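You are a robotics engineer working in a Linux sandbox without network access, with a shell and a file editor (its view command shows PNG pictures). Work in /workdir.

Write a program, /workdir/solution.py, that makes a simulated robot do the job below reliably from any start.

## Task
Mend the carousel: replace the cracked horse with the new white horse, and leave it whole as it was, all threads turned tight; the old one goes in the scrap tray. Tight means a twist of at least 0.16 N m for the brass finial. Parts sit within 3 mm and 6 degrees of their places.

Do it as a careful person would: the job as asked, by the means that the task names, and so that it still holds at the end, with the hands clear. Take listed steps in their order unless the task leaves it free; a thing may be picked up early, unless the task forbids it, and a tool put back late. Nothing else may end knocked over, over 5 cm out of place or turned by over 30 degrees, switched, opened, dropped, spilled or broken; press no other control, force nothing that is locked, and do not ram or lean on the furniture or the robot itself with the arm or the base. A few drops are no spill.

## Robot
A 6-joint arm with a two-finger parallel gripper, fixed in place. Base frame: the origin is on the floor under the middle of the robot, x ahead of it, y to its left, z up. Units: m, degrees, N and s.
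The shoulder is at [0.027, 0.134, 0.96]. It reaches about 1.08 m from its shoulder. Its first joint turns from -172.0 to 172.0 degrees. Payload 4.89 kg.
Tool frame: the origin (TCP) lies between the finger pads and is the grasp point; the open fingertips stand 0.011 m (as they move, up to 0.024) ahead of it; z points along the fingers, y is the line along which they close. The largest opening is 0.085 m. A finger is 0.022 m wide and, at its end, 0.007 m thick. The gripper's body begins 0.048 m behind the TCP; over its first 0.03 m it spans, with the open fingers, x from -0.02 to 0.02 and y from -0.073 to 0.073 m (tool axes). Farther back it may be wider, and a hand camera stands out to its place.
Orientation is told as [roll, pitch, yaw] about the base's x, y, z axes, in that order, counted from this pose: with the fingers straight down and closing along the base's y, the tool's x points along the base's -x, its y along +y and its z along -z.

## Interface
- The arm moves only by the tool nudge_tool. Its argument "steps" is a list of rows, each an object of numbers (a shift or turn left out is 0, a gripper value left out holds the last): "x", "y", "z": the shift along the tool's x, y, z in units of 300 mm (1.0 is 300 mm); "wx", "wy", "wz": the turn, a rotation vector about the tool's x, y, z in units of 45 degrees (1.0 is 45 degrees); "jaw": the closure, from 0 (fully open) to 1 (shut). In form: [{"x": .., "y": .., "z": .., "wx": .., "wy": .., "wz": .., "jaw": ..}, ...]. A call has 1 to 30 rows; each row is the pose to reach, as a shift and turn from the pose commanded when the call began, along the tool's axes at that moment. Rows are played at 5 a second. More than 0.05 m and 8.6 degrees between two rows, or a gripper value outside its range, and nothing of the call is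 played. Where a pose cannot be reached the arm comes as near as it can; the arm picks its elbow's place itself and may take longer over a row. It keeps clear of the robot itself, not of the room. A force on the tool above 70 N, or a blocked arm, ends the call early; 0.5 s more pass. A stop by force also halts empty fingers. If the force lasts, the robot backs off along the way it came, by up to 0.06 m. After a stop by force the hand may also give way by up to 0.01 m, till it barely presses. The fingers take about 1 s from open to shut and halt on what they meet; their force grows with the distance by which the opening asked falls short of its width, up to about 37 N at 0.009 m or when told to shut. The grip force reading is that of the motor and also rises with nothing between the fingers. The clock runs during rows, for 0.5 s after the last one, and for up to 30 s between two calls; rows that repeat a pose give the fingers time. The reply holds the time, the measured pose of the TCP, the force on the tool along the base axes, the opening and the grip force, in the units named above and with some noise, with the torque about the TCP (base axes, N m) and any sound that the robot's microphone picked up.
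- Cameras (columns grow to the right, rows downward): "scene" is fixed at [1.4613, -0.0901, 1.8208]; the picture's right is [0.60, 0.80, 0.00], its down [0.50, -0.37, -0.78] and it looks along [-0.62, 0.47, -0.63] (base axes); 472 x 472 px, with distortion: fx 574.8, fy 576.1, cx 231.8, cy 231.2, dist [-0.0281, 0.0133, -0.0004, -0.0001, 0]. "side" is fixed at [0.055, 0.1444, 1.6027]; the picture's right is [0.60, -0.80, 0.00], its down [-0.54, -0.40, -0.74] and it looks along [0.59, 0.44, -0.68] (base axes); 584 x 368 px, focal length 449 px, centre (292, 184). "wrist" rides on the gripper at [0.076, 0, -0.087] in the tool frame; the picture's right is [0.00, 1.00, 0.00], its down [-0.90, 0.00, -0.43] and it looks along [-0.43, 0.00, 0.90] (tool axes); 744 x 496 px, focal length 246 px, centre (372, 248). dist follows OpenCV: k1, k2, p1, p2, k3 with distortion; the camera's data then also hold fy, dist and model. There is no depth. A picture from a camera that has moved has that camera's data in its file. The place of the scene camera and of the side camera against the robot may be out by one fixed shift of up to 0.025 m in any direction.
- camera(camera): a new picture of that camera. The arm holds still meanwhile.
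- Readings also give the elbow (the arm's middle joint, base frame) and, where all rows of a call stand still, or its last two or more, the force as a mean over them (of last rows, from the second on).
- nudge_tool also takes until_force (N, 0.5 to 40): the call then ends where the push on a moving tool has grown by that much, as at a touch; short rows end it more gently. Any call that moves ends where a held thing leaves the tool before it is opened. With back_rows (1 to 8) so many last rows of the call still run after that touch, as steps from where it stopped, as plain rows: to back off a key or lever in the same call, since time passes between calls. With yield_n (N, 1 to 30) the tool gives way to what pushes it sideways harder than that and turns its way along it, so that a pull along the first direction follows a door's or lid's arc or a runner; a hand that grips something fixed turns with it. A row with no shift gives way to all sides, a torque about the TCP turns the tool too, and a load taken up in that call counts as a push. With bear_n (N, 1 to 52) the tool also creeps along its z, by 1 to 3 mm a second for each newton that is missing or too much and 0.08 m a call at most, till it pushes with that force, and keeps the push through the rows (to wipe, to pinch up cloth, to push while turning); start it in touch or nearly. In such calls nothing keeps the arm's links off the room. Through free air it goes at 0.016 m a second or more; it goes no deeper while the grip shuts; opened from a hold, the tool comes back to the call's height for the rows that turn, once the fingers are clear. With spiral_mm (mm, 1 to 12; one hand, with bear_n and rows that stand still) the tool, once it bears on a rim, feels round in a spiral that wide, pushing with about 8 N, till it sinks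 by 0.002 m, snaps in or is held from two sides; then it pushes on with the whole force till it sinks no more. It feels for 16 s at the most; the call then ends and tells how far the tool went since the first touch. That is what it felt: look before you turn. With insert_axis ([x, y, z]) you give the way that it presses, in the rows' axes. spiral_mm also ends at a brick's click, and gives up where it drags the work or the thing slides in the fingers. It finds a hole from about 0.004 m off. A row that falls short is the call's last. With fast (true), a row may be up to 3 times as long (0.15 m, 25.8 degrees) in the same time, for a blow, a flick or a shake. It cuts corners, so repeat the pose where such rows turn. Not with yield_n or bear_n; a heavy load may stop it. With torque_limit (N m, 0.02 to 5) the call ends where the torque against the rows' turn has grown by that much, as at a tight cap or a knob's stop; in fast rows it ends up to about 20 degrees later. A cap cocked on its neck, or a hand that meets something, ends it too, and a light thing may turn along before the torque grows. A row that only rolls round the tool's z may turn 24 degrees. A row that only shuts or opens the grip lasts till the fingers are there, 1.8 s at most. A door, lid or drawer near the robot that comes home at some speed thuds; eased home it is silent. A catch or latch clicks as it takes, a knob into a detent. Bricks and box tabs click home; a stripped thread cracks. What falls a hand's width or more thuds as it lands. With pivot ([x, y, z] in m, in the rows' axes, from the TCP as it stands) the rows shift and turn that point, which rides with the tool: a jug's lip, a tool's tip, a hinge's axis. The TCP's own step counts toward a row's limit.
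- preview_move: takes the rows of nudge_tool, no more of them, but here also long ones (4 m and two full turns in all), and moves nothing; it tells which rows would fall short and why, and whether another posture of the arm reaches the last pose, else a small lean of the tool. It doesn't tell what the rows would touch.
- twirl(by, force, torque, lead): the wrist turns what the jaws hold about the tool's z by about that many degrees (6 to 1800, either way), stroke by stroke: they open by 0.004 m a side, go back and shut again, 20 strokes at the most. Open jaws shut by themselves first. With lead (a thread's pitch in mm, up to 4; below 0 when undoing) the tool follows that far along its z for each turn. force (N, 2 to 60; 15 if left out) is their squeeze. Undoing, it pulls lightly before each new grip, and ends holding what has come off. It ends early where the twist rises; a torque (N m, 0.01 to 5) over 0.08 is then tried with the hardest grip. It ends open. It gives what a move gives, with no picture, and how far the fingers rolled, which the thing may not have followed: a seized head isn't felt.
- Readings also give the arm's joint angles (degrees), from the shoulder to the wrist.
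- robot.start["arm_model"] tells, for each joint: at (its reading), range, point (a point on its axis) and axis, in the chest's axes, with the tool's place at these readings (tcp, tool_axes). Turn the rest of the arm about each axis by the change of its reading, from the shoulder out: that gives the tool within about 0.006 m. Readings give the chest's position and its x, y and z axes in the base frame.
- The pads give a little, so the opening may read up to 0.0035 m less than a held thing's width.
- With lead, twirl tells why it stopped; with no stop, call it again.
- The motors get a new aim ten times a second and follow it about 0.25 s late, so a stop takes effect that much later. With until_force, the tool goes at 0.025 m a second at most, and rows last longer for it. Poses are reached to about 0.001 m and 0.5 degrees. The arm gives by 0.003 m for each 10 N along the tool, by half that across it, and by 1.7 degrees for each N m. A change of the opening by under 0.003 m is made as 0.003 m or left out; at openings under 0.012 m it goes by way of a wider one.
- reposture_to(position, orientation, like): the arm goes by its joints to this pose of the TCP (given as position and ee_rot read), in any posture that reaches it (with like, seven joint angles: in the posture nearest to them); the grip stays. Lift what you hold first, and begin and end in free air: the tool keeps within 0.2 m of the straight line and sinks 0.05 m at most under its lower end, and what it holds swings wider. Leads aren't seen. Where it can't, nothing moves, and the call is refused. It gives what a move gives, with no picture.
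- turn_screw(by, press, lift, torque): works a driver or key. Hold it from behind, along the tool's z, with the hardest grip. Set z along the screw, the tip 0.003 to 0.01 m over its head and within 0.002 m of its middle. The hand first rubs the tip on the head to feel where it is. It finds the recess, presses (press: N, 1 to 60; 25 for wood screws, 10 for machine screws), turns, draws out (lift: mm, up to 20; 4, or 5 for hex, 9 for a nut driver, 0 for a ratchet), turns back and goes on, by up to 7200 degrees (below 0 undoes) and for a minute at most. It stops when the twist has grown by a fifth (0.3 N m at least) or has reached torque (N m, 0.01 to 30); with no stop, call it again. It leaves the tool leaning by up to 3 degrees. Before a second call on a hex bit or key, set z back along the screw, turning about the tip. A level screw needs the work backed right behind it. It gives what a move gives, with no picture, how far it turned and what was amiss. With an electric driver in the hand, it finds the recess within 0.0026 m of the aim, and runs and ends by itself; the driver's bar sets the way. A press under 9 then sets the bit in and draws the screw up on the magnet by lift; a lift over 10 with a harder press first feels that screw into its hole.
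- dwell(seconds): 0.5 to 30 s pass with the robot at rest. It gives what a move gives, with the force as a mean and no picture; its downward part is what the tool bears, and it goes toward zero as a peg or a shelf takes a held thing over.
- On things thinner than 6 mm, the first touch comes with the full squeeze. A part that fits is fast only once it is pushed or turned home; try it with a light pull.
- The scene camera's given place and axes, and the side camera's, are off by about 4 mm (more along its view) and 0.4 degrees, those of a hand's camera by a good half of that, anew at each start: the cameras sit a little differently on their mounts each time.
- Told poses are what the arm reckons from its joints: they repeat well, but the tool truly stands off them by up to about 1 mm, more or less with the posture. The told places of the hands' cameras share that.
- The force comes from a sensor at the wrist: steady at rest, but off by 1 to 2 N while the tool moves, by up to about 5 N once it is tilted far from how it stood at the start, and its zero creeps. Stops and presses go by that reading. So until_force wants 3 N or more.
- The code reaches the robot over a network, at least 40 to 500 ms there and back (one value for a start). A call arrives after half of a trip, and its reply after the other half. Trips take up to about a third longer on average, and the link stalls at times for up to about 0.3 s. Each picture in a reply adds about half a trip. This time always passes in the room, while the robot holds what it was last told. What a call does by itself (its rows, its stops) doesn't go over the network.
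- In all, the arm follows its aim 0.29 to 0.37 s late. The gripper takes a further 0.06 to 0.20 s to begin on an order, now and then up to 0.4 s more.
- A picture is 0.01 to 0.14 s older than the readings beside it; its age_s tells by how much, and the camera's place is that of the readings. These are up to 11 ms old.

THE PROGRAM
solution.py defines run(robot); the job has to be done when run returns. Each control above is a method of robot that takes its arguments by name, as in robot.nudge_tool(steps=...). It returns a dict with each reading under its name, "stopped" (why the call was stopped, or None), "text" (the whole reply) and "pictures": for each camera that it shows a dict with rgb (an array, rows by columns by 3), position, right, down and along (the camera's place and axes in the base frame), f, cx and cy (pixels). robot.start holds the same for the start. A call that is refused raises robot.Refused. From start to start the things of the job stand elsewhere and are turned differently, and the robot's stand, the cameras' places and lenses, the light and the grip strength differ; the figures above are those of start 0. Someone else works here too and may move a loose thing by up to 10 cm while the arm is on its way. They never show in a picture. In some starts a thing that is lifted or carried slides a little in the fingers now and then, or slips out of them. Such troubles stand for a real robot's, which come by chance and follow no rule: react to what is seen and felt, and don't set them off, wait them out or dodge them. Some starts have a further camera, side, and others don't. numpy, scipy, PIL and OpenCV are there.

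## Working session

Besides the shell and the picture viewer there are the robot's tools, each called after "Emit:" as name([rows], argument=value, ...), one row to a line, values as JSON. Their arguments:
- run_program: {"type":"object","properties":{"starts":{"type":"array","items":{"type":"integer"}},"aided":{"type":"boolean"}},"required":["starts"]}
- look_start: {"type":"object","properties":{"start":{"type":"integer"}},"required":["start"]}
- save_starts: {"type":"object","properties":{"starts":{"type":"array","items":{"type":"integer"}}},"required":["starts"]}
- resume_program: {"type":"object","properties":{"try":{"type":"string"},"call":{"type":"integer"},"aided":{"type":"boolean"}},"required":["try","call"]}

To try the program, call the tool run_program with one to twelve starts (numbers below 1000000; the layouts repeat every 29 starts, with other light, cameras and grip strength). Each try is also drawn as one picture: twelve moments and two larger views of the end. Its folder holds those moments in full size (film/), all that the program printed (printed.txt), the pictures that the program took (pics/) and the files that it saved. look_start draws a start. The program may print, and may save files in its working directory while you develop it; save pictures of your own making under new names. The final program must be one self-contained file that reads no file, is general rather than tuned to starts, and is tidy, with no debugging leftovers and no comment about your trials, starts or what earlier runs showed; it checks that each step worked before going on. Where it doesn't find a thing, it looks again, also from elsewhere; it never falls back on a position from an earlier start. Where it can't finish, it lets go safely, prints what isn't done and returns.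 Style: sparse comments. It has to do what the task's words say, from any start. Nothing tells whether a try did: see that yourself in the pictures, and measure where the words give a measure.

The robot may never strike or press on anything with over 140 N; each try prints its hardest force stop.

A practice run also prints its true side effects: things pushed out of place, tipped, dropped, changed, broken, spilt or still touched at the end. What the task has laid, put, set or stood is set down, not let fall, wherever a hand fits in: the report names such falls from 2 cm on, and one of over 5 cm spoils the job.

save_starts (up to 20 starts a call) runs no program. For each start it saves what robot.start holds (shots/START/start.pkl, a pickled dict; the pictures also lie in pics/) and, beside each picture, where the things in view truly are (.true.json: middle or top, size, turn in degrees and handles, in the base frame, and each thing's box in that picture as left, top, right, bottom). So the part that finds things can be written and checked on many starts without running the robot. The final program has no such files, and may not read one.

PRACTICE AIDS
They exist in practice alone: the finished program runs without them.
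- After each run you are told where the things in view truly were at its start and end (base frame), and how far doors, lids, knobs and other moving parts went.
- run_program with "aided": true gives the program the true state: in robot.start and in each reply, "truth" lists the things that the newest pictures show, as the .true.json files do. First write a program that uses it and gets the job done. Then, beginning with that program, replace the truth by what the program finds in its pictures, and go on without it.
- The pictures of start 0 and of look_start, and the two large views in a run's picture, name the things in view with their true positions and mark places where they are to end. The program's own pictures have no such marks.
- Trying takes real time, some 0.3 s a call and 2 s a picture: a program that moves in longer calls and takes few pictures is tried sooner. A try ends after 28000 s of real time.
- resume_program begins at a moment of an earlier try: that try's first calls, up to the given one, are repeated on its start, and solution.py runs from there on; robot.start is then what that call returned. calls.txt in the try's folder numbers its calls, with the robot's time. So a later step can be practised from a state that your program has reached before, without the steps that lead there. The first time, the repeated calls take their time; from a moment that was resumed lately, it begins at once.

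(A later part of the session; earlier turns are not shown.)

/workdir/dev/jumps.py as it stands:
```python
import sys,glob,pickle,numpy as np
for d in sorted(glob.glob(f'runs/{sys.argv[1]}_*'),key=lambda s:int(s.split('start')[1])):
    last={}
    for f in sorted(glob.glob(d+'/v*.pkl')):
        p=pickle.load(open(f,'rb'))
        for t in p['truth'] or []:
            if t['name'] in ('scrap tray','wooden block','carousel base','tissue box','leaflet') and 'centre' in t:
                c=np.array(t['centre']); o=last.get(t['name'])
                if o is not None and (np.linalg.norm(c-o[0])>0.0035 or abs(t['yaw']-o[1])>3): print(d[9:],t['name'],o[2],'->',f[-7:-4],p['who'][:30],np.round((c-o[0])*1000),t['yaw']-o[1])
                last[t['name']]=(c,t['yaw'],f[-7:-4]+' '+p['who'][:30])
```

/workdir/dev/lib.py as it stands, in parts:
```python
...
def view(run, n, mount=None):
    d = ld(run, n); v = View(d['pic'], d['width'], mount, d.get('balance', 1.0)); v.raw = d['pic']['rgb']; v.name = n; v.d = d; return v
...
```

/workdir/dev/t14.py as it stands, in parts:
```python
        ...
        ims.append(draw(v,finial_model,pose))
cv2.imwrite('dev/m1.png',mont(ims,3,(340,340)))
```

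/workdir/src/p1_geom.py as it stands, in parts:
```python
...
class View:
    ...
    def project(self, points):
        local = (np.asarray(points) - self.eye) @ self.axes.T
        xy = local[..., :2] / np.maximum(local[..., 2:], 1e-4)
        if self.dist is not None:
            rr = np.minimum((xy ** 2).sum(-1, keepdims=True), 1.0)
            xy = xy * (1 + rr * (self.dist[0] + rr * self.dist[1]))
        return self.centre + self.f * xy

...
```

Emit:
run_program(starts=[0,1,4,8,14,13], aided=true)

```text
start 0: the program ran to its end; ended at 418 s after 235 calls; force stops 0; side effects: none; picture: runs/017_start0/film.png
truly, at the start (base frame, m): carousel base middle [0.573, 0.685, 0.899], turned -23.0 degrees; white horse middle [0.722, 0.509, 0.855], turned -32.0 degrees; white horse middle [0.619, 0.666, 0.891], turned 67.0 degrees; white horse middle [0.592, 0.731, 0.891], turned 157.0 degrees; white horse middle [0.526, 0.704, 0.891], turned -113.0 degrees; striped canopy middle [0.573, 0.685, 0.961], turned -23.0 degrees; brass finial middle [0.573, 0.685, 1.004], turned -23.0 degrees; cracked horse middle [0.554, 0.639, 0.891], turned -23.0 degrees; scrap tray top [0.355, 0.565, 0.804], turned 0.0 degrees
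truly, at the end (base frame, m): carousel base middle [0.573, 0.686, 0.899], turned -24.0 degrees; white horse middle [0.554, 0.64, 0.891], turned -24.0 degrees; white horse middle [0.619, 0.667, 0.891], turned 66.0 degrees; white horse middle [0.592, 0.732, 0.891], turned 156.0 degrees; white horse middle [0.527, 0.705, 0.891], turned -114.0 degrees; striped canopy middle [0.573, 0.687, 0.961], turned -24.0 degrees; brass finial middle [0.573, 0.686, 1.004], turned 23.0 degrees; cracked horse middle [0.355, 0.577, 0.811], turned -177.0 degrees; scrap tray top [0.355, 0.565, 0.804], turned 0.0 degrees; scrap tray middle [0.355, 0.565, 0.817], turned 0.0 degrees; wooden block middle [0.722, 0.51, 0.808], turned -32.0 degrees
truly, parts that move: top wrapping sideboard drawer slides from 0 (shut) to 308 (open) mm: 0 at the start, 0 to 0 on the way, 0 at the end; middle wrapping sideboard drawer slides from 0 (shut) to 308 (open) mm: 0 at the start, 0 to 0 on the way, 0 at the end
.0343 g0 q6 -126  
  #229 397.2 screw_on.regrip.roll [0.5733, 0.6859, 1.0145] [0.1, -0.4, 89.9] F[0.6, -0.8, -0.6] T-0.02 w0.0343 g0 q6 -46  
  #230 398.3 screw_on.regrip.settle.go [0.5723, 0.6864, 1.0145] [-0.3, -0.1, 90.0] F[0.5, -1.2, -1.0] T0.00 w0.0343 g0 q6 -46  
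  #231 399.6 screw_on.regrip.jaws [0.5723, 0.6864, 1.0149] [-0.1, 0.3, 90.0] F[0.67, -1.02, -0.43] T-0.01 w0.0252 g37 q6 -46  
  #232 412.2 screw_on.twirl [0.5725, 0.6865, 1.015] [-0.1, 0.2, 68.7] F[0.6, -0.91, -0.97] T0.00 w0.0376 g0 q6 -24 the twist at the wrist rose to the torque asked for ['fingers rolled: 8.0', 'strokes: 2']
  #233 413.8 screw_on.release.jaws [0.5725, 0.6865, 1.015] [-0.1, 0.2, 68.7] F[0.61, -0.95, -0.98] T-0.01 w0.0408 g0 q6 -24  
  #234 415.3 screw_on.release.go [0.5731, 0.687, 1.0448] [-0.8, -2.6, 68.7] F[0.4, -1.2, -1.4] T-0.01 w0.0408 g0 q6 -24  
  #235 417.6 finish.travel.go [0.5009, 0.5892, 1.1702] [0.0, -0.4, 73.1] F[0.8, -0.7, -1.2] T-0.02 w0.0408 g0 q6 -30  
The carousel is mended.
CPU 6

start 1: the program ran to its end; ended at 452 s after 232 calls; force stops 0; side effects: none; picture: runs/017_start1/film.png
truly, at the start (base frame, m): carousel base middle [0.474, 0.638, 0.899], turned 10.0 degrees; white horse middle [0.664, 0.503, 0.855], turned 13.0 degrees; white horse middle [0.523, 0.647, 0.891], turned 100.0 degrees; white horse middle [0.465, 0.687, 0.891], turned -170.0 degrees; white horse middle [0.425, 0.628, 0.891], turned -80.0 degrees; striped canopy middle [0.474, 0.638, 0.961], turned 10.0 degrees; brass finial middle [0.474, 0.638, 1.004], turned 10.0 degrees; cracked horse middle [0.483, 0.589, 0.891], turned 10.0 degrees; scrap tray top [0.255, 0.565, 0.804], turned 0.0 degrees
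truly, at the end (base frame, m): carousel base middle [0.475, 0.638, 0.899], turned 9.0 degrees; white horse middle [0.484, 0.589, 0.891], turned 9.0 degrees; white horse middle [0.524, 0.647, 0.891], turned 99.0 degrees; white horse middle [0.466, 0.687, 0.891], turned -171.0 degrees; white horse middle [0.426, 0.629, 0.891], turned -81.0 degrees; striped canopy middle [0.475, 0.638, 0.961], turned 9.0 degrees; brass finial middle [0.475, 0.638, 1.004], turned 81.0 degrees; cracked horse middle [0.255, 0.576, 0.811], turned -178.0 degrees; scrap tray top [0.255, 0.566, 0.804], turned 0.0 degrees; scrap tray middle [0.255, 0.566, 0.817], turned 0.0 degrees; wooden block middle [0.663, 0.503, 0.808], turned 13.0 degrees
truly, parts that move: top wrapping sideboard drawer slides from 0 (shut) to 308 (open) mm: 0 at the start, 0 to 0 on the way, 0 at the end; middle wrapping sideboard drawer slides from 0 (shut) to 308 (open) mm: 0 at the start, 0 to 0 on the way, 0 at the end
 T0.03 w0.0343 g0 q6 -135  
  #226 430.2 screw_on.regrip.roll [0.4767, 0.6377, 1.0147] [-0.2, 0.0, 89.9] F[0.3, 0.0, -0.2] T0.02 w0.0343 g0 q6 -43  
  #227 431.4 screw_on.regrip.settle.go [0.4767, 0.6377, 1.0148] [-0.2, 0.0, 90.0] F[0.1, 0.2, -0.3] T0.02 w0.0343 g0 q6 -43  
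  #228 433.0 screw_on.regrip.jaws [0.4754, 0.6376, 1.0148] [-0.2, 0.0, 89.9] F[0.17, 0.04, -0.2] T0.00 w0.0248 g44 q6 -43  
  #229 446.2 screw_on.twirl [0.4754, 0.6376, 1.0148] [-0.2, 0.0, 66.0] F[0.55, 0.03, -0.74] T0.01 w0.0374 g0 q6 -19 the twist at the wrist rose to the torque asked for ['fingers rolled: 18.0', 'strokes: 2']
  #230 447.9 screw_on.release.jaws [0.4754, 0.6376, 1.0148] [-0.2, 0.0, 66.0] F[0.56, 0.03, -0.68] T0.01 w0.0409 g0 q6 -19  
  #231 449.6 screw_on.release.go [0.4753, 0.6375, 1.045] [-0.2, 0.0, 66.0] F[0.6, -0.1, -1.1] T-0.02 w0.0409 g0 q6 -19  
  #232 452.0 finish.travel.go [0.4102, 0.5378, 1.1698] [0.1, 0.0, 76.9] F[0.4, -0.2, -1.1] T0.01 w0.0409 g0 q6 -32  
The carousel is mended.
CPU 6

start 4: the program ran to its end; ended at 470 s after 234 calls; force stops 0; side effects: none; picture: runs/017_start4/film.png
truly, at the start (base frame, m): carousel base middle [0.56, 0.641, 0.899], turned -15.0 degrees; white horse middle [0.738, 0.576, 0.855], turned -24.0 degrees; white horse middle [0.609, 0.629, 0.891], turned 75.0 degrees; white horse middle [0.512, 0.653, 0.891], turned -105.0 degrees; striped canopy middle [0.56, 0.641, 0.961], turned -15.0 degrees; brass finial middle [0.56, 0.641, 1.004], turned -15.0 degrees; cracked horse middle [0.549, 0.592, 0.891], turned -15.0 degrees; scrap tray top [0.355, 0.615, 0.804], turned 0.0 degrees
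truly, at the end (base frame, m): carousel base middle [0.56, 0.641, 0.899], turned -15.0 degrees; white horse middle [0.549, 0.592, 0.891], turned -15.0 degrees; white horse middle [0.609, 0.629, 0.891], turned 75.0 degrees; white horse middle [0.512, 0.652, 0.891], turned -105.0 degrees; striped canopy middle [0.56, 0.64, 0.961], turned -15.0 degrees; brass finial middle [0.56, 0.641, 1.004], turned 84.0 degrees; cracked horse middle [0.348, 0.627, 0.811], turned -180.0 degrees; scrap tray top [0.347, 0.616, 0.804], turned 0.0 degrees; scrap tray middle [0.347, 0.616, 0.817], turned 0.0 degrees; wooden block middle [0.738, 0.576, 0.808], turned -24.0 degrees
truly, parts that move: top wrapping sideboard drawer slides from 0 (shut) to 308 (open) mm: 0 at the start, 0 to 0 on the way, 0 at the end; middle wrapping sideboard drawer slides from 0 (shut) to 308 (open) mm: 0 at the start, 0 to 0 on the way, 0 at the end
rew by the amount asked 
  #228 448.1 screw_on.regrip.jaws [0.5604, 0.6406, 1.0149] [0.0, 0.0, 161.1] F[-0.42, 0.2, 0.09] T0.00 w0.0340 g0 q6 -119  
  #229 449.8 screw_on.regrip.roll [0.5605, 0.6406, 1.0149] [-0.1, 0.0, 89.9] F[-0.4, 0.0, -0.4] T0.00 w0.0340 g0 q6 -47  
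  #230 451.3 screw_on.regrip.jaws [0.5603, 0.6406, 1.0151] [-0.1, 0.0, 89.9] F[-0.87, -0.03, 0.1] T0.00 w0.0252 g36 q6 -47  
  #231 464.1 screw_on.twirl [0.5603, 0.6406, 1.0149] [-0.1, 0.1, 67.4] F[-0.64, 0.19, -0.29] T-0.01 w0.0381 g0 q6 -25 the twist at the wrist rose to the torque asked for ['fingers rolled: 19.0', 'strokes: 2']
  #232 465.9 screw_on.release.jaws [0.5603, 0.6406, 1.015] [-0.1, 0.0, 67.4] F[-0.61, 0.19, -0.3] T-0.01 w0.0408 g0 q6 -25  
  #233 467.5 screw_on.release.go [0.5601, 0.6403, 1.045] [-0.1, 0.1, 67.4] F[-1.1, 0.0, -0.4] T-0.02 w0.0408 g0 q6 -25  
  #234 470.0 finish.travel.go [0.4866, 0.5455, 1.1697] [0.1, 0.1, 71.6] F[-0.5, 0.8, -0.4] T-0.01 w0.0408 g0 q6 -31  
The carousel is mended.
CPU 6

start 8: the program ran to its end; ended at 487 s after 241 calls; force stops 0; side effects: none; picture: runs/017_start8/film.png
truly, at the start (base frame, m): carousel base middle [0.514, 0.636, 0.899], turned -19.0 degrees; white horse middle [0.69, 0.474, 0.855], turned -3.0 degrees; white horse middle [0.561, 0.621, 0.891], turned 71.0 degrees; white horse middle [0.528, 0.684, 0.891], turned 161.0 degrees; white horse middle [0.466, 0.651, 0.891], turned -109.0 degrees; striped canopy middle [0.514, 0.636, 0.961], turned -19.0 degrees; brass finial middle [0.514, 0.636, 1.004], turned -19.0 degrees; cracked horse middle [0.499, 0.589, 0.891], turned -19.0 degrees; scrap tray top [0.305, 0.515, 0.804], turned 0.0 degrees; tissue box middle [0.049, 0.579, 0.836], turned 18.0 degrees; scrap tray middle [0.305, 0.515, 0.817], turned 0.0 degrees
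truly, at the end (base frame, m): carousel base middle [0.514, 0.637, 0.899], turned -19.0 degrees; white horse middle [0.499, 0.59, 0.891], turned -20.0 degrees; white horse middle [0.561, 0.622, 0.891], turned 71.0 degrees; white horse middle [0.529, 0.685, 0.891], turned 161.0 degrees; white horse middle [0.466, 0.652, 0.891], turned -109.0 degrees; striped canopy middle [0.514, 0.638, 0.961], turned -19.0 degrees; brass finial middle [0.514, 0.637, 1.004], turned 23.0 degrees; cracked horse middle [0.305, 0.526, 0.811], turned -180.0 degrees; scrap tray top [0.305, 0.515, 0.804], turned 0.0 degrees; scrap tray middle [0.305, 0.515, 0.817], turned 0.0 degrees; wooden block middle [0.689, 0.474, 0.808], turned -3.0 degrees
truly, parts that move: top wrapping sideboard drawer slides from 0 (shut) to 308 (open) mm: 0 at the start, 0 to 0 on the way, 0 at the end; middle wrapping sideboard drawer slides from 0 (shut) to 308 (open) mm: 0 at the start, 0 to 0 on the way, 0 at the end
 by the amount asked 
  #235 464.2 screw_on.regrip.jaws [0.5145, 0.6371, 1.0148] [0.0, 0.2, 166.3] F[-0.05, -0.55, -0.49] T0.01 w0.0344 g0 q6 -122  
  #236 466.1 screw_on.regrip.roll [0.5146, 0.6372, 1.0148] [0.0, 0.1, 89.3] F[-0.2, -0.7, -0.4] T0.00 w0.0344 g0 q6 -45  
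  #237 467.6 screw_on.regrip.jaws [0.5142, 0.6372, 1.0148] [0.0, 0.1, 89.4] F[-1.3, -0.74, -0.41] T0.00 w0.0252 g36 q6 -45  
  #238 481.1 screw_on.twirl [0.5141, 0.6372, 1.0149] [-0.1, 0.0, 68.7] F[-0.34, -0.21, -0.65] T0.00 w0.0377 g0 q6 -24 the twist at the wrist rose to the torque asked for ['fingers rolled: 16.0', 'strokes: 2']
  #239 482.8 screw_on.release.jaws [0.5141, 0.6372, 1.0149] [-0.1, 0.0, 68.7] F[-0.3, -0.24, -0.65] T0.00 w0.0407 g0 q6 -24  
  #240 484.3 screw_on.release.go [0.5139, 0.6372, 1.0448] [-0.1, 0.0, 68.7] F[0.4, 0.3, -0.8] T0.00 w0.0407 g0 q6 -24  
  #241 486.8 finish.travel.go [0.4442, 0.5396, 1.1703] [0.0, -0.1, 74.6] F[0.5, -0.4, -0.8] T0.00 w0.0407 g0 q6 -32  
The carousel is mended.
CPU 7

start 14: the program ran to its end; ended at 448 s after 252 calls; force stops 0; side effects: none; picture: runs/017_start14/film.png
truly, at the start (base frame, m): carousel base middle [0.517, 0.594, 0.899], turned 4.0 degrees; white horse middle [0.749, 0.622, 0.855], turned -5.0 degrees; white horse middle [0.567, 0.598, 0.891], turned 94.0 degrees; white horse middle [0.512, 0.644, 0.891], turned -176.0 degrees; white horse middle [0.467, 0.59, 0.891], turned -86.0 degrees; striped canopy middle [0.517, 0.594, 0.961], turned 4.0 degrees; brass finial middle [0.517, 0.594, 1.004], turned 4.0 degrees; cracked horse middle [0.521, 0.544, 0.891], turned 4.0 degrees; scrap tray top [0.305, 0.615, 0.804], turned 0.0 degrees
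truly, at the end (base frame, m): carousel base middle [0.517, 0.594, 0.899], turned 4.0 degrees; white horse middle [0.521, 0.544, 0.891], turned 3.0 degrees; white horse middle [0.566, 0.598, 0.891], turned 94.0 degrees; white horse middle [0.513, 0.644, 0.891], turned -176.0 degrees; white horse middle [0.467, 0.59, 0.891], turned -86.0 degrees; striped canopy middle [0.517, 0.595, 0.961], turned 4.0 degrees; brass finial middle [0.517, 0.594, 1.004], turned 76.0 degrees; cracked horse middle [0.303, 0.625, 0.811], turned -179.0 degrees; scrap tray top [0.305, 0.615, 0.804], turned 0.0 degrees; scrap tray middle [0.305, 0.615, 0.817], turned 0.0 degrees
truly, parts that move: top wrapping sideboard drawer slides from 0 (shut) to 308 (open) mm: 0 at the start, 0 to 0 on the way, 0 at the end; right wrapping sideboard door turns from 0 (shut) to 108 (open) degrees: 0 at the start, 0 to 0 on the way, 0 at the end
torque grew by the amount asked 
  #246 427.5 screw_on.regrip.jaws [0.5165, 0.594, 1.0141] [0.1, 0.0, 164.7] F[0.25, -0.05, -0.4] T-0.03 w0.0344 g0 q6 -122  
  #247 429.2 screw_on.regrip.roll [0.5165, 0.594, 1.0141] [0.0, 0.1, 90.0] F[0.0, -0.1, -0.5] T-0.02 w0.0344 g0 q6 -48  
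  #248 430.5 screw_on.regrip.jaws [0.5165, 0.594, 1.0141] [0.0, 0.1, 90.0] F[0.14, -0.05, -0.39] T-0.04 w0.0253 g42 q6 -48  
  #249 443.0 screw_on.twirl [0.5165, 0.594, 1.0141] [0.0, 0.1, 82.6] F[0.27, 0.0, -0.56] T-0.03 w0.0380 g0 q6 -40 the twist at the wrist rose to the torque asked for ['fingers rolled: 0.0', 'strokes: 2']
  #250 444.6 screw_on.release.jaws [0.5165, 0.594, 1.0141] [0.0, 0.1, 82.6] F[0.3, -0.01, -0.52] T-0.02 w0.0412 g0 q6 -40  
  #251 445.9 screw_on.release.go [0.5164, 0.5939, 1.0439] [0.0, 0.0, 82.7] F[0.5, 0.0, -0.8] T-0.02 w0.0412 g0 q6 -40  
  #252 448.2 finish.travel.go [0.4434, 0.4996, 1.1695] [0.1, 0.0, 72.4] F[0.6, 0.3, -0.6] T-0.03 w0.0412 g0 q6 -32  
The carousel is mended.
CPU 7

start 13: the program ran to its end; ended at 417 s after 190 calls; force stops 0; side effects: none; picture: runs/017_start13/film.png
truly, at the start (base frame, m): carousel base middle [0.448, 0.727, 0.899], turned -7.0 degrees; white horse middle [0.651, 0.511, 0.855], turned -18.0 degrees; white horse middle [0.498, 0.721, 0.891], turned 83.0 degrees; white horse middle [0.399, 0.732, 0.891], turned -97.0 degrees; striped canopy middle [0.448, 0.727, 0.961], turned -7.0 degrees; brass finial middle [0.448, 0.727, 1.004], turned -7.0 degrees; cracked horse middle [0.443, 0.677, 0.891], turned -7.0 degrees; scrap tray top [0.255, 0.565, 0.804], turned 0.0 degrees
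truly, at the end (base frame, m): carousel base middle [0.449, 0.727, 0.899], turned -7.0 degrees; white horse middle [0.651, 0.511, 0.855], turned -18.0 degrees; white horse middle [0.498, 0.721, 0.891], turned 83.0 degrees; white horse middle [0.454, 0.776, 0.891], turned 173.0 degrees; white horse middle [0.399, 0.732, 0.891], turned -97.0 degrees; striped canopy middle [0.279, 0.753, 0.827], turned 4.0 degrees; brass finial middle [0.406, 0.61, 0.809], turned 119.0 degrees; cracked horse middle [0.477, 0.574, 0.832], turned 174.0 degrees; scrap tray top [0.255, 0.565, 0.804], turned 0.0 degrees; scrap tray middle [0.255, 0.565, 0.817], turned 0.0 degrees
truly, parts that move: top wrapping sideboard drawer slides from 0 (shut) to 308 (open) mm: 0 at the start, 0 to 0 on the way, 0 at the end
29 z [0.777, 0.887]
  #185 405.4 scrap_old.locate.travel.go [0.3841, 0.5559, 0.9678] [0.1, -10.0, 162.4] F[-0.2, -0.7, 0.0] T0.00 w0.0447 g0 q6 -118  
LOOK v51 #186 405.4 scrap_old.locate.look [0.3841, 0.5559, 0.9678] [0.1, -10.0, 162.4]
FALLEN cracked horse v51 None  TRUE [0.477, 0.574, 0.832] yaw 174.0 tilt 129 z [0.777, 0.887]
Could not lay the cracked horse in the tray: the cracked horse is not found.
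  #187 409.4 recover.feel [0.384, 0.5559, 0.9679] [0.1, -10.0, 162.4] F[-0.15, -0.75, -0.05] T0.00 w0.0447 g0 q6 -118  
  #188 410.5 recover.jaws [0.384, 0.5559, 0.9679] [0.1, -10.0, 162.4] F[-0.15, -0.7, -0.07] T0.01 w0.0447 g0 q6 -118  
  #189 412.5 recover.go [0.3846, 0.5562, 0.9972] [0.0, -10.0, 162.4] F[-0.6, -0.4, -1.0] T-0.01 w0.0447 g0 q6 -118  
  #190 416.4 finish.travel.go [0.393, 0.6208, 1.1695] [-0.2, 0.0, 81.8] F[-0.4, -0.7, 0.0] T-0.01 w0.0447 g0 q6 -31  
Not done: lay the cracked horse in the tray; fit the new horse; put the canopy back; screw the finial tight.
CPU 27
```

```bash
cd /workdir; grep -n "scrap_old" runs/017_start13/printed.txt | head -1; sed -n '106,175p' runs/017_start13/printed.txt | cut -c1-230
```

```text
113:  #91 190.0 scrap_old.in_socket.sight.travel.go [0.4401, 0.6479, 0.9739] [0.0, -35.3, 82.9] F[-0.3, 0.2, 0.3] T0.00 w0.0200 g0 q6 -35  
  #86 181.7 remove_canopy.park.set_down.release.jaws [0.2779, 0.7466, 0.8646] [0.1, -14.7, 73.5] F[-0.21, -0.31, 0.42] T0.02 w0.0460 g0 q6 -10  
  #87 183.5 remove_canopy.park.set_down.release.go [0.2756, 0.7384, 0.8934] [0.1, -14.8, 73.4] F[0.0, -0.7, -0.5] T0.00 w0.0460 g0 q6 -10  
LOOK v12 #88 183.5 remove_canopy.look [0.2756, 0.7384, 0.8934] [0.1, -14.8, 73.4]
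SPOT canopy v12 [280.2 752.2 799.2] yaw -26.0 lean 0.0 sup 0.84  TRUE [0.279, 0.753, 0.827] yaw 4.0 tilt 0 z [0.8, 0.855]
  #89 187.7 find_cracked.travel.go [0.4502, 0.6564, 1.0396] [0.2, -20.1, 89.8] F[-0.4, 0.2, 0.0] T0.00 w0.0200 g0 q6 -44  
LOOK v13 #90 187.7 find_cracked.look [0.4502, 0.6564, 1.0396] [0.2, -20.1, 89.8]
SPOT carousel v13 [450.1 726.1 799.5] yaw -7.1 lean 0.0 sup 0.82  TRUE [0.449, 0.727, 0.899] yaw -7.0 tilt 0 z [0.8, 0.998]
  #91 190.0 scrap_old.in_socket.sight.travel.go [0.4401, 0.6479, 0.9739] [0.0, -35.3, 82.9] F[-0.3, 0.2, 0.3] T0.00 w0.0200 g0 q6 -35  
LOOK v14 #92 190.0 scrap_old.in_socket.sight.look [0.4401, 0.6479, 0.9739] [0.0, -35.3, 82.9]
SPOT carousel v14 [450.  726.1 799. ] yaw -7.2 lean 0.0 sup 0.78  TRUE [0.449, 0.727, 0.899] yaw -7.0 tilt 0 z [0.8, 0.998]
MATCH cracked horse [443.6 676.5 839.9] yaw -6.2 lean 0.2 sup 0.68 guess [443.8 676.5 840. ] yaw -7.2 lean 0.0 sup -1.00  TRUE [0.443, 0.677, 0.891] yaw -7.0 tilt 0 z [0.841, 0.942]
  #93 192.0 scrap_old.grip.settle.go [0.4421, 0.6563, 0.9617] [0.1, -35.2, 83.8] F[-0.4, -1.1, 0.0] T0.01 w0.0200 g0 q6 -36  
  #94 194.2 scrap_old.grip.touch [0.4431, 0.6678, 0.9459] [0.0, -35.2, 83.9] F[-0.2, -0.3, 0.4] T0.02 w0.0200 g0 q6 -35  
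  #95 195.5 scrap_old.grip.settle.go [0.4432, 0.6677, 0.9459] [0.0, -35.2, 83.8] F[0.2, 0.1, 0.8] T0.04 w0.0200 g0 q6 -35  
  #96 196.8 scrap_old.grip.settle.go [0.4429, 0.6676, 0.9446] [0.0, -35.2, 83.8] F[0.2, -0.3, 0.5] T0.05 w0.0200 g0 q6 -35  
  #97 198.2 scrap_old.grip.settle.go [0.4429, 0.6676, 0.9446] [0.0, -35.2, 83.8] F[0.2, -0.7, 0.3] T0.05 w0.0200 g0 q6 -35  
  #98 199.9 scrap_old.grip.jaws [0.4426, 0.6678, 0.9446] [-0.3, -34.9, 84.0] F[-0.07, -0.65, 0.47] T0.07 w0.0039 g36 q6 -35  
  #99 202.2 scrap_old.go [0.4427, 0.6678, 0.9691] [-0.3, -34.9, 84.0] F[-0.2, -0.1, -0.5] T0.00 w0.0039 g35 q6 -35  
LOOK v15 #100 202.2 scrap_old.look [0.4427, 0.6678, 0.9691] [-0.3, -34.9, 84.0]
HAND cracked horse [444.4 677.  863.9] yaw -7.3 lean 0.5 sup 0.73 moved [ 0.7  0.4 -0.5]  TRUE [0.444, 0.677, 0.916] yaw -7.0 tilt 0 z [0.865, 0.966]
SPOT tray v15 NOT FOUND  TRUE [0.255, 0.565, 0.804] yaw 0.0 tilt None z None
  #101 204.3 scrap_old.go [0.436, 0.6087, 0.9692] [-0.2, -34.9, 84.0] F[-0.4, 0.4, -0.5] T0.00 w0.0039 g36 q6 -39  
  #102 206.6 scrap_old.round_carousel.carry.go [0.3555, 0.557, 0.9583] [-0.4, -34.2, 87.9] F[-0.3, 0.1, 0.0] T0.01 w0.0000 g32 q6 -42 stopped in row 8: the held thing left the tool 
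Could not lay the cracked horse in the tray: stopped in row 8: the held thing left the tool; the commanded pose is now the measured one.
  #103 209.4 recover.feel [0.3553, 0.5571, 0.9584] [-0.3, -34.1, 87.9] F[0.06, 0.17, -0.12] T0.02 w0.0000 g32 q6 -42  
  #104 210.9 recover.jaws [0.3553, 0.5571, 0.9584] [-0.3, -34.1, 87.9] F[0.01, 0.17, -0.1] T0.02 w0.0239 g0 q6 -42  
  #105 212.9 recover.go [0.3551, 0.5569, 0.9881] [-0.3, -34.1, 87.9] F[-0.4, -0.3, -0.6] T-0.02 w0.0239 g0 q6 -42  
  #106 216.2 scrap_old.in_socket.sight.travel.go [0.4401, 0.6482, 0.9739] [-0.2, -34.8, 83.1] F[0.1, 0.0, 0.6] T0.04 w0.0200 g0 q6 -35  
LOOK v16 #107 216.2 scrap_old.in_socket.sight.look [0.4401, 0.6482, 0.9739] [-0.2, -34.8, 83.1]
SPOT carousel v16 [450.  726.2 799.1] yaw -7.2 lean 0.0 sup 0.76  TRUE [0.449, 0.727, 0.899] yaw -7.0 tilt 0 z [0.8, 0.998]
  #108 220.5 scrap_old.locate.travel.go [0.3425, 0.539, 0.9675] [0.1, -10.0, 62.1] F[-0.2, -0.2, 0.9] T0.01 w0.0447 g0 q6 -13  
LOOK v17 #109 220.5 scrap_old.locate.look [0.3425, 0.539, 0.9675] [0.1, -10.0, 62.1]
FALLEN cracked horse v17 None  TRUE [0.477, 0.574, 0.832] yaw 174.0 tilt 129 z [0.777, 0.887]
  #110 224.4 scrap_old.locate.travel.go [0.393, 0.62, 1.1703] [-0.1, -0.1, 81.7] F[-0.5, -0.4, 0.0] T0.00 w0.0447 g0 q6 -31  
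LOOK v18 #111 224.4 scrap_old.locate.look [0.393, 0.62, 1.1703] [-0.1, -0.1, 81.7]
FALLEN cracked horse v18 None  TRUE [0.477, 0.574, 0.832] yaw 174.0 tilt 129 z [0.777, 0.887]
  #112 227.6 scrap_old.locate.travel.go [0.2344, 0.7046, 1.17] [0.0, -0.3, 95.9] F[0.5, -0.2, -0.3] T0.00 w0.0447 g0 q6 -30  
LOOK v19 #113 227.6 scrap_old.locate.look [0.2344, 0.7046, 1.17] [0.0, -0.3, 95.9]
FALLEN cracked horse v19 None  TRUE [0.477, 0.574, 0.832] yaw 174.0 tilt 129 z [0.777, 0.887]
  #114 231.9 scrap_old.locate.travel.go [0.5426, 0.5174, 1.1704] [0.0, -0.1, 67.1] F[-1.3, -0.9, 0.1] T-0.01 w0.0447 g0 q6 -31  
LOOK v20 #115 231.9 scrap_old.locate.look [0.5426, 0.5174, 1.1704] [0.0, -0.1, 67.1]
FALLEN cracked horse v20 None  TRUE [0.477, 0.574, 0.832] yaw 174.0 tilt 129 z [0.777, 0.887]
  #116 235.5 scrap_old.locate.travel.go [0.3456, 0.5325, 1.2599] [0.0, -0.2, 81.8] F[-0.1, -0.1, -0.5] T0.01 w0.0447 g0 q6 -33  
LOOK v21 #117 235.5 scrap_old.locate.look [0.3456, 0.5325, 1.2599] [0.0, -0.2, 81.8]
FALLEN cracked horse v21 None  TRUE [0.477, 0.574, 0.832] yaw 174.0 tilt 129 z [0.777, 0.887]
  #118 239.8 scrap_old.locate.travel.go [0.3676, 0.5379, 0.9673] [0.1, -9.9, 112.4] F[-0.5, 0.0, -0.7] T0.00 w0.0447 g0 q6 -68  
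LOOK v22 #119 239.8 scrap_old.locate.look [0.3676, 0.5379, 0.9673] [0.1, -9.9, 112.4]
FALLEN cracked horse v22 None  TRUE [0.477, 0.574, 0.832] yaw 174.0 tilt 129 z [0.777, 0.887]
  #120 246.4 scrap_old.locate.travel.go [0.3277, 0.5586, 0.967] [0.1, -9.9, 12.4] F[-0.2, -0.4, 0.4] T0.02 w0.0447 g0 q6 42  
LOOK v23 #121 246.4 scrap_old.locate.look [0.3277, 0.5586, 0.967] [0.1, -9.9, 12.4]
FALLEN cracked horse v23 None  TRUE [0.477, 0.574, 0.832] yaw 174.0 tilt 129 z [0.777, 0.887]
  #122 254.5 scrap_old.locate.travel.go [0.3847, 0.5556, 0.9671] [0.0, -9.8, 162.4] F[-0.3, -0.9, -0.1] T0.00 w0.0447 g0 q6 -118  
LOOK v24 #123 254.5 scrap_old.locate.look [0.3847, 0.5556, 0.9671] [0.0, -9.8, 162.4]
FALLEN cracked horse v24 None  TRUE [0.477, 0.574, 0.832] yaw 174.0 tilt 129 z [0.777, 0.887]
Could not lay the cracked horse in the tray: the cracked horse is not found.
  #124 258.3 recover.feel [0.3847, 0.5555, 0.9672] [0.0, -9.8, 162.4] F[-0.49, -0.93, 0.01] T-0.01 w0.0447 g0 q6 -118  
  #125 259.5 recover.jaws [0.3847, 0.5555, 0.9672] [0.0, -9.8, 162.4] F[-0.51, -0.97, -0.02] T-0.01 w0.0447 g0 q6 -118  
  #126 261.4 recover.go [0.3852, 0.556, 0.9974] [0.0, -9.8, 162.4] F[-0.2, -0.8, -1.1] T-0.03 w0.0447 g0 q6 -118  
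  #127 266.4 scrap_old.in_socket.sight.travel.go [0.4402, 0.6483, 0.9745] [0.2, -34.9, 82.7] F[0.5, 0.1, 0.5] T0.08 w0.0200 g0 q6 -35  
LOOK v25 #128 266.4 scrap_old.in_socket.sight.look [0.4402, 0.6483, 0.9745] [0.2, -34.9, 82.7]
SPOT carousel v25 [449.9 726.1 799.1] yaw -7.2 lean 0.0 sup 0.78  TRUE [0.449, 0.727, 0.899] yaw -7.0 tilt 0 z [0.8, 0.998]
  #129 270.6 scrap_old.locate.travel.go [0.3425, 0.5394, 0.9675] [0.0, -10.0, 62.2] F[-0.1, 0.0, 0.0] T0.02 w0.0447 g0 q6 -13  
LOOK v26 #130 270.6 scrap_old.locate.look [0.3425, 0.5394, 0.9675] [0.0, -10.0, 62.2]
FALLEN cracked horse v26 None  TRUE [0.477, 0.574, 0.832] yaw 174.0 tilt 129 z [0.777, 0.887]
  #131 274.6 scrap_old.locate.travel.go [0.3937, 0.6203, 1.1706] [0.1, 0.1, 81.7] F[-0.6, -0.7, -0.6] T-0.01 w0.0447 g0 q6 -31  
LOOK v27 #132 274.6 scrap_old.locate.look [0.3937, 0.6203, 1.1706] [0.1, 0.1, 81.7]
FALLEN cracked horse v27 None  TRUE [0.477, 0.574, 0.832] yaw 174.0 tilt 129 z [0.777, 0.887]
  #133 277.8 scrap_old.locate.travel.go [0.2349, 0.7057, 1.17] [0.1, -0.1, 95.9] F[0.4, -0.4, 0.0] T0.00 w0.0447 g0 q6 -30  
LOOK v28 #134 277.8 scrap_old.locate.look [0.2349, 0.7057, 1.17] [0.1, -0.1, 95.9]
FALLEN cracked horse v28 None  TRUE [0.477, 0.574, 0.832] yaw 174.0 tilt 129 z [0.777, 0.887]
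```

View /workdir/runs/017_start13/film.png

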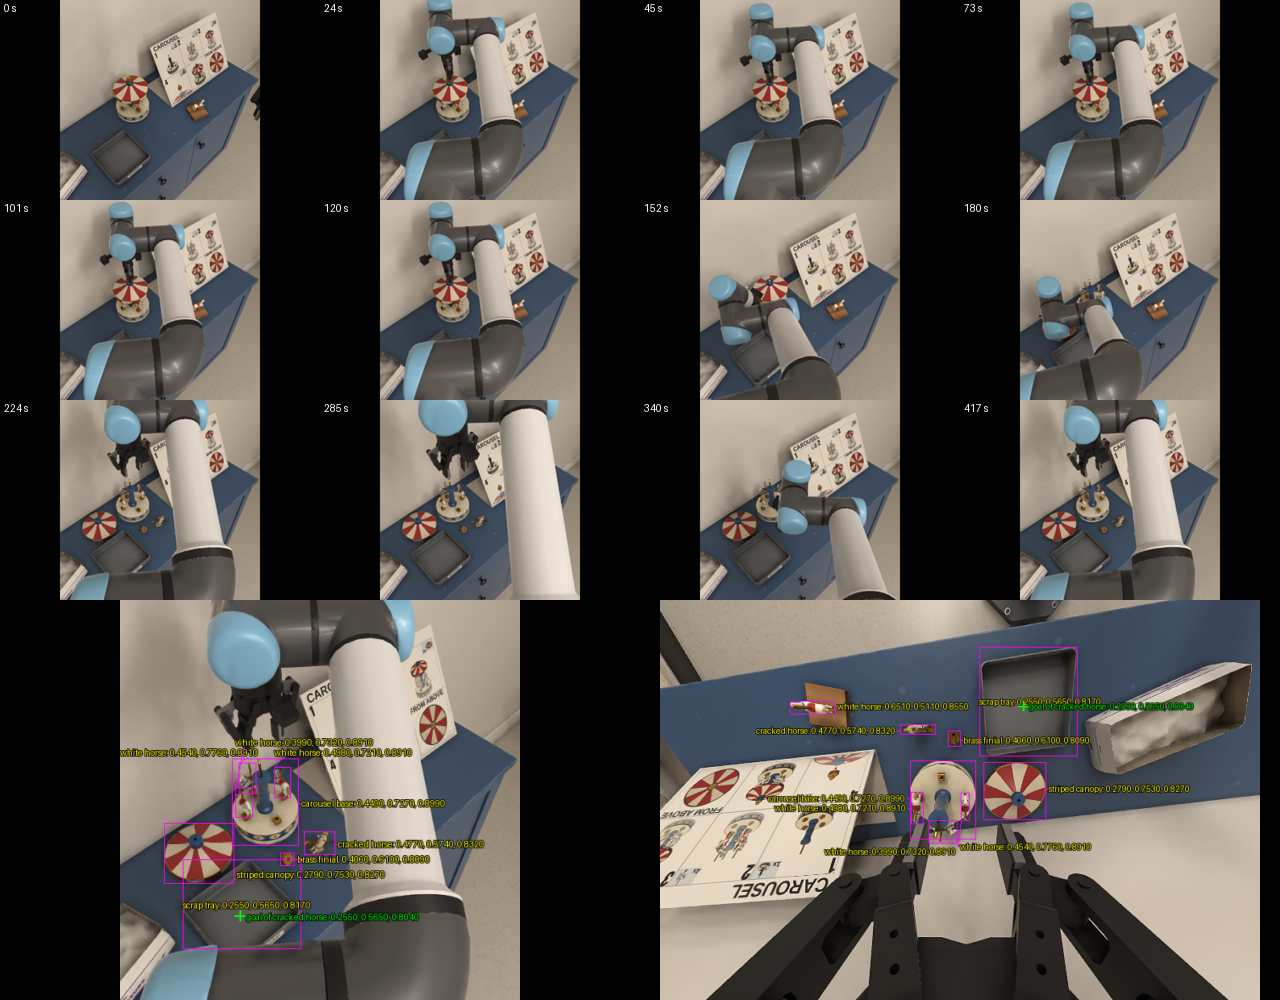

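```bash
cd /workdir; cat dev/mont.py; cat > dev/t16.py <<'E'
from dev.lib import *
run=sys.argv[1]; name=sys.argv[2]; ims=[]
for n in sys.argv[3:]:
    v=view(run,n,ld(run,n)['mount'])
    t=tru(v,name)
    if not t: continue
    t=t[0]; print(n,t)
    c=v.project(np.array(t['centre'])); d=np.linalg.norm(v.eye-t['centre']); h=246*0.075/d; s=200/h
    M=np.array([[s,0,-(c[0]-h)*s],[0,s,-(c[1]-h)*s]])
    im=cv2.warpAffine(np.ascontiguousarray(v.raw[...,::-1]),M,(400,400),flags=cv2.INTER_CUBIC)[::-1,::-1].copy()
    cv2.putText(im,n,(4,18),0,0.6,(0,255,255),2); ims.append(im)
while len(ims)%3: ims.append(np.zeros_like(ims[0]))
cv2.imwrite('dev/m1.png',np.vstack([np.hstack(ims[i:i+3]) for i in range(0,len(ims),3)]))
E
python3 -m dev.t16 017_start13 "cracked horse" v17 v18 v20 v22 v23 v24; ls runs/017_start13/film
```

```text
import cv2,numpy as np,sys
def mont(ims,cols,sz=None):
    if sz is None: sz=(max(i.shape[1] for i in ims),max(i.shape[0] for i in ims))
    rows=(len(ims)+cols-1)//cols
    o=np.zeros((rows*sz[1],cols*sz[0],3),np.uint8)
    for k,i in enumerate(ims):
        s=min(sz[0]/i.shape[1],sz[1]/i.shape[0])
        j=cv2.resize(i,(int(i.shape[1]*s),int(i.shape[0]*s)),interpolation=cv2.INTER_AREA if s<1 else cv2.INTER_CUBIC) if s!=1 else i
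        o[k//cols*sz[1]:k//cols*sz[1]+j.shape[0],k%cols*sz[0]:k%cols*sz[0]+j.shape[1]]=j
    return o
v17 {'name': 'cracked horse', 'centre': [0.477, 0.574, 0.832], 'size': [0.06, 0.015, 0.101], 'yaw': 174.0, 'tilt': 129, 'foot_top_z': [0.777, 0.887]}
v18 {'name': 'cracked horse', 'centre': [0.477, 0.574, 0.832], 'size': [0.06, 0.015, 0.101], 'yaw': 174.0, 'tilt': 129, 'foot_top_z': [0.777, 0.887]}
v20 {'name': 'cracked horse', 'centre': [0.477, 0.574, 0.832], 'size': [0.06, 0.015, 0.101], 'yaw': 174.0, 'tilt': 129, 'foot_top_z': [0.777, 0.887]}
v22 {'name': 'cracked horse', 'centre': [0.477, 0.574, 0.832], 'size': [0.06, 0.015, 0.101], 'yaw': 174.0, 'tilt': 129, 'foot_top_z': [0.777, 0.887]}
v23 {'name': 'cracked horse', 'centre': [0.477, 0.574, 0.832], 'size': [0.06, 0.015, 0.101], 'yaw': 174.0, 'tilt': 129, 'foot_top_z': [0.777, 0.887]}
v24 {'name': 'cracked horse', 'centre': [0.477, 0.574, 0.832], 'size': [0.06, 0.015, 0.101], 'yaw': 174.0, 'tilt': 129, 'foot_top_z': [0.777, 0.887]}
00_0s.png
01_24s.png
02_45s.png
03_73s.png
04_101s.png
05_120s.png
06_152s.png
07_180s.png
08_224s.png
09_285s.png
10_340s.png
11_417s.png
```

View /workdir/dev/m1.png

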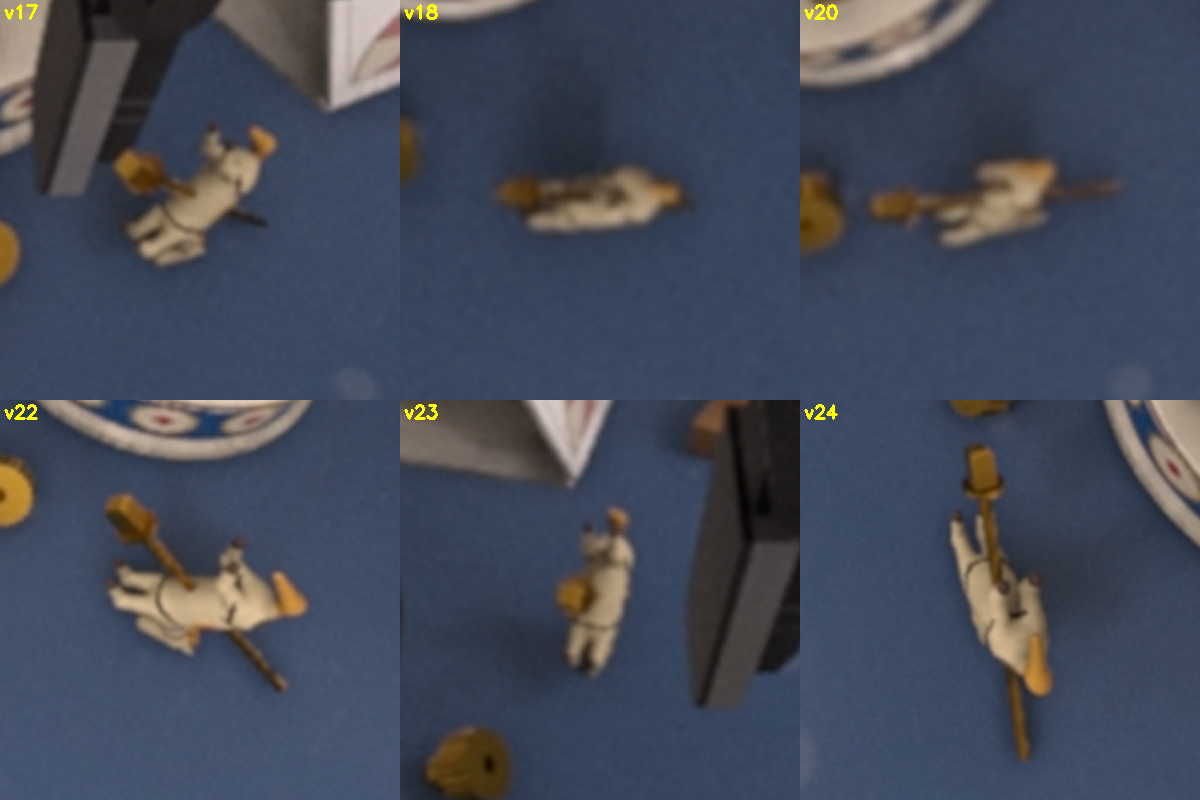

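```bash
cd /workdir; python3 dev/jumps.py 017; grep -h "Could not" runs/017_start{0,1,4,8,14}/printed.txt | sort | uniq -c; grep -n "scrap_old" -A2 runs/017_start4/printed.txt | cut -c1-230 | sed -n 12,60p
```

```text
start4 scrap tray v19 scrap_old.look -> v20 scrap_old.look [-8.  0.  0.] 0.0
      1 Could not lay the cracked horse in the tray: the cracked horse found nothing to rest on.
      1 Could not put the canopy back: stopped in row 4: the held thing left the tool; the commanded pose is now the measured one.
      1 Could not take the finial off: stopped in row 5: the held thing left the tool; the commanded pose is now the measured one.
117-HAND cracked horse [548.2 592.4 863.8] yaw -14.1 lean 0.2 sup 0.88 moved [ 0.6 -0.5 -0.3]  TRUE [0.549, 0.592, 0.915] yaw -15.0 tilt 0 z [0.864, 0.965]
118-SPOT tray v15 [356.7 613.1 799.9] yaw -0.0 lean 0.0 sup 0.50  TRUE [0.355, 0.615, 0.804] yaw 0.0 tilt None z None
119:  #94 185.7 scrap_old.go [0.5316, 0.5254, 0.9694] [-0.2, -35.1, 75.8] F[0.0, 0.1, 0.4] T-0.02 w0.0041 g32 q6 -41  
120:  #95 190.0 scrap_old.round_carousel.carry.go [0.3553, 0.6033, 0.9704] [0.0, -34.8, 90.1] F[0.09, 0.55, -0.28] T0.01 w0.0041 g33 q6 -41  
121:LOOK v16 #96 190.0 scrap_old.look [0.3553, 0.6033, 0.9704] [0.0, -34.8, 90.1]
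122-HAND cracked horse [355.6 612.2 864.1] yaw 0.3 lean 0.5 sup 0.87 moved [ 0.2  0.5 -0.1]  TRUE [0.357, 0.612, 0.915] yaw 0.0 tilt 0 z [0.865, 0.966]
123-SPOT tray v16 [355.5 613.2 799.1] yaw 0.1 lean 0.0 sup 0.86  TRUE [0.355, 0.615, 0.804] yaw 0.0 tilt None z None
124:  #97 196.0 scrap_old.carry.go [0.3565, 0.5764, 0.8687] [18.5, 38.4, -60.9] F[0.4, 0.1, 0.4] T0.04 w0.0041 g32 q6 115  
125:  #98 197.9 scrap_old.carry.go [0.3564, 0.5719, 0.8722] [-0.2, 42.7, -89.6] F[0.65, 0.4, -0.18] T0.06 w0.0041 g32 q6 137  
126:LOOK v17 #99 197.9 scrap_old.look [0.3564, 0.5719, 0.8722] [-0.2, 42.7, -89.6]
127-HAND cracked horse [356.  672.5 837.2] yaw 179.5 lean 76.3 sup 0.91 moved [ 0.9 -1.2 -3.3]  TRUE [0.355, 0.624, 0.851] yaw 180.0 tilt 75 z [0.829, 0.872]
128:  #100 199.6 scrap_old.set_down.go [0.3552, 0.5726, 0.8565] [2.7, 44.6, -87.1] F[0.7, 0.6, 0.6] T0.08 w0.0041 g33 q6 136  
129:  #101 203.7 scrap_old.set_down.touch [0.3555, 0.5719, 0.829] [3.1, 44.7, -86.8] F[0.3, -0.1, 2.6] T0.09 w0.0041 g33 q6 136  
130-Could not lay the cracked horse in the tray: the cracked horse found nothing to rest on.
131-  #102 206.5 recover.feel [0.3555, 0.5719, 0.8288] [3.1, 44.6, -86.8] F[0.27, 0.12, 2.71] T0.08 w0.0041 g33 q6 136  
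--
133:  #104 210.3 scrap_old.carry.go [0.3556, 0.57, 0.8651] [3.7, 56.3, -86.6] F[0.53, 0.72, 0.31] T0.13 w0.0041 g33 q6 140  
134:LOOK v18 #105 210.3 scrap_old.look [0.3556, 0.57, 0.8651] [3.7, 56.3, -86.6]
135-HAND cracked horse [355.1 675.1 861.2] yaw -179.7 lean 91.1 sup 0.76 moved [-0.8 -0.9  6.3]  TRUE [0.354, 0.625, 0.861] yaw -179.0 tilt 97 z [0.847, 0.875]
136-SPOT tray v18 [355.3 615.5 799. ] yaw 0.4 lean 0.0 sup 0.75  TRUE [0.355, 0.616, 0.804] yaw 0.0 tilt None z None
137:  #106 212.5 scrap_old.carry.go [0.3551, 0.5722, 0.8456] [2.4, 55.0, -88.2] F[0.8, 0.1, 0.1] T0.12 w0.0041 g33 q6 141  
138:LOOK v19 #107 212.5 scrap_old.look [0.3551, 0.5722, 0.8456] [2.4, 55.0, -88.2]
139-HAND cracked horse [355.5 677.3 840.7] yaw 179.8 lean 91.6 sup 0.81 moved [-0.1  0.1  1.5]  TRUE [0.354, 0.627, 0.84] yaw -180.0 tilt 95 z [0.827, 0.854]
140:  #108 214.3 scrap_old.set_down.go [0.3551, 0.5724, 0.8315] [3.6, 53.5, -87.2] F[0.5, 0.7, 0.4] T0.08 w0.0041 g33 q6 140  
141:  #109 216.1 scrap_old.set_down.touch [0.3551, 0.5723, 0.8269] [3.5, 53.5, -87.3] F[1.1, 0.5, 0.3] T0.12 w0.0041 g33 q6 140 stopped in row 5: TOUCH 
142:  #110 217.6 scrap_old.set_down.release.jaws [0.355, 0.5723, 0.8272] [3.5, 53.6, -87.3] F[1.11, 0.56, 1.07] T0.14 w0.0201 g0 q6 140  
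143:  #111 219.3 scrap_old.set_down.release.go [0.3546, 0.5485, 0.8449] [3.5, 53.5, -87.3] F[1.0, 0.6, -0.1] T0.11 w0.0201 g0 q6 138  
144:LOOK v20 #112 219.3 scrap_old.look [0.3546, 0.5485, 0.8449] [3.5, 53.5, -87.3]
145-  #113 227.3 fit_new.take_new.sight.travel.go [0.6914, 0.5407, 1.0599] [-0.2, -14.7, 60.5] F[-0.32, 0.13, 0.28] T-0.01 w0.0201 g0 q6 -30  
146-  #114 228.8 fit_new.take_new.sight.travel.go [0.6917, 0.5393, 1.0204] [-0.2, -14.7, 60.4] F[0.0, 0.2, 0.6] T0.00 w0.0201 g0 q6 -31  
```

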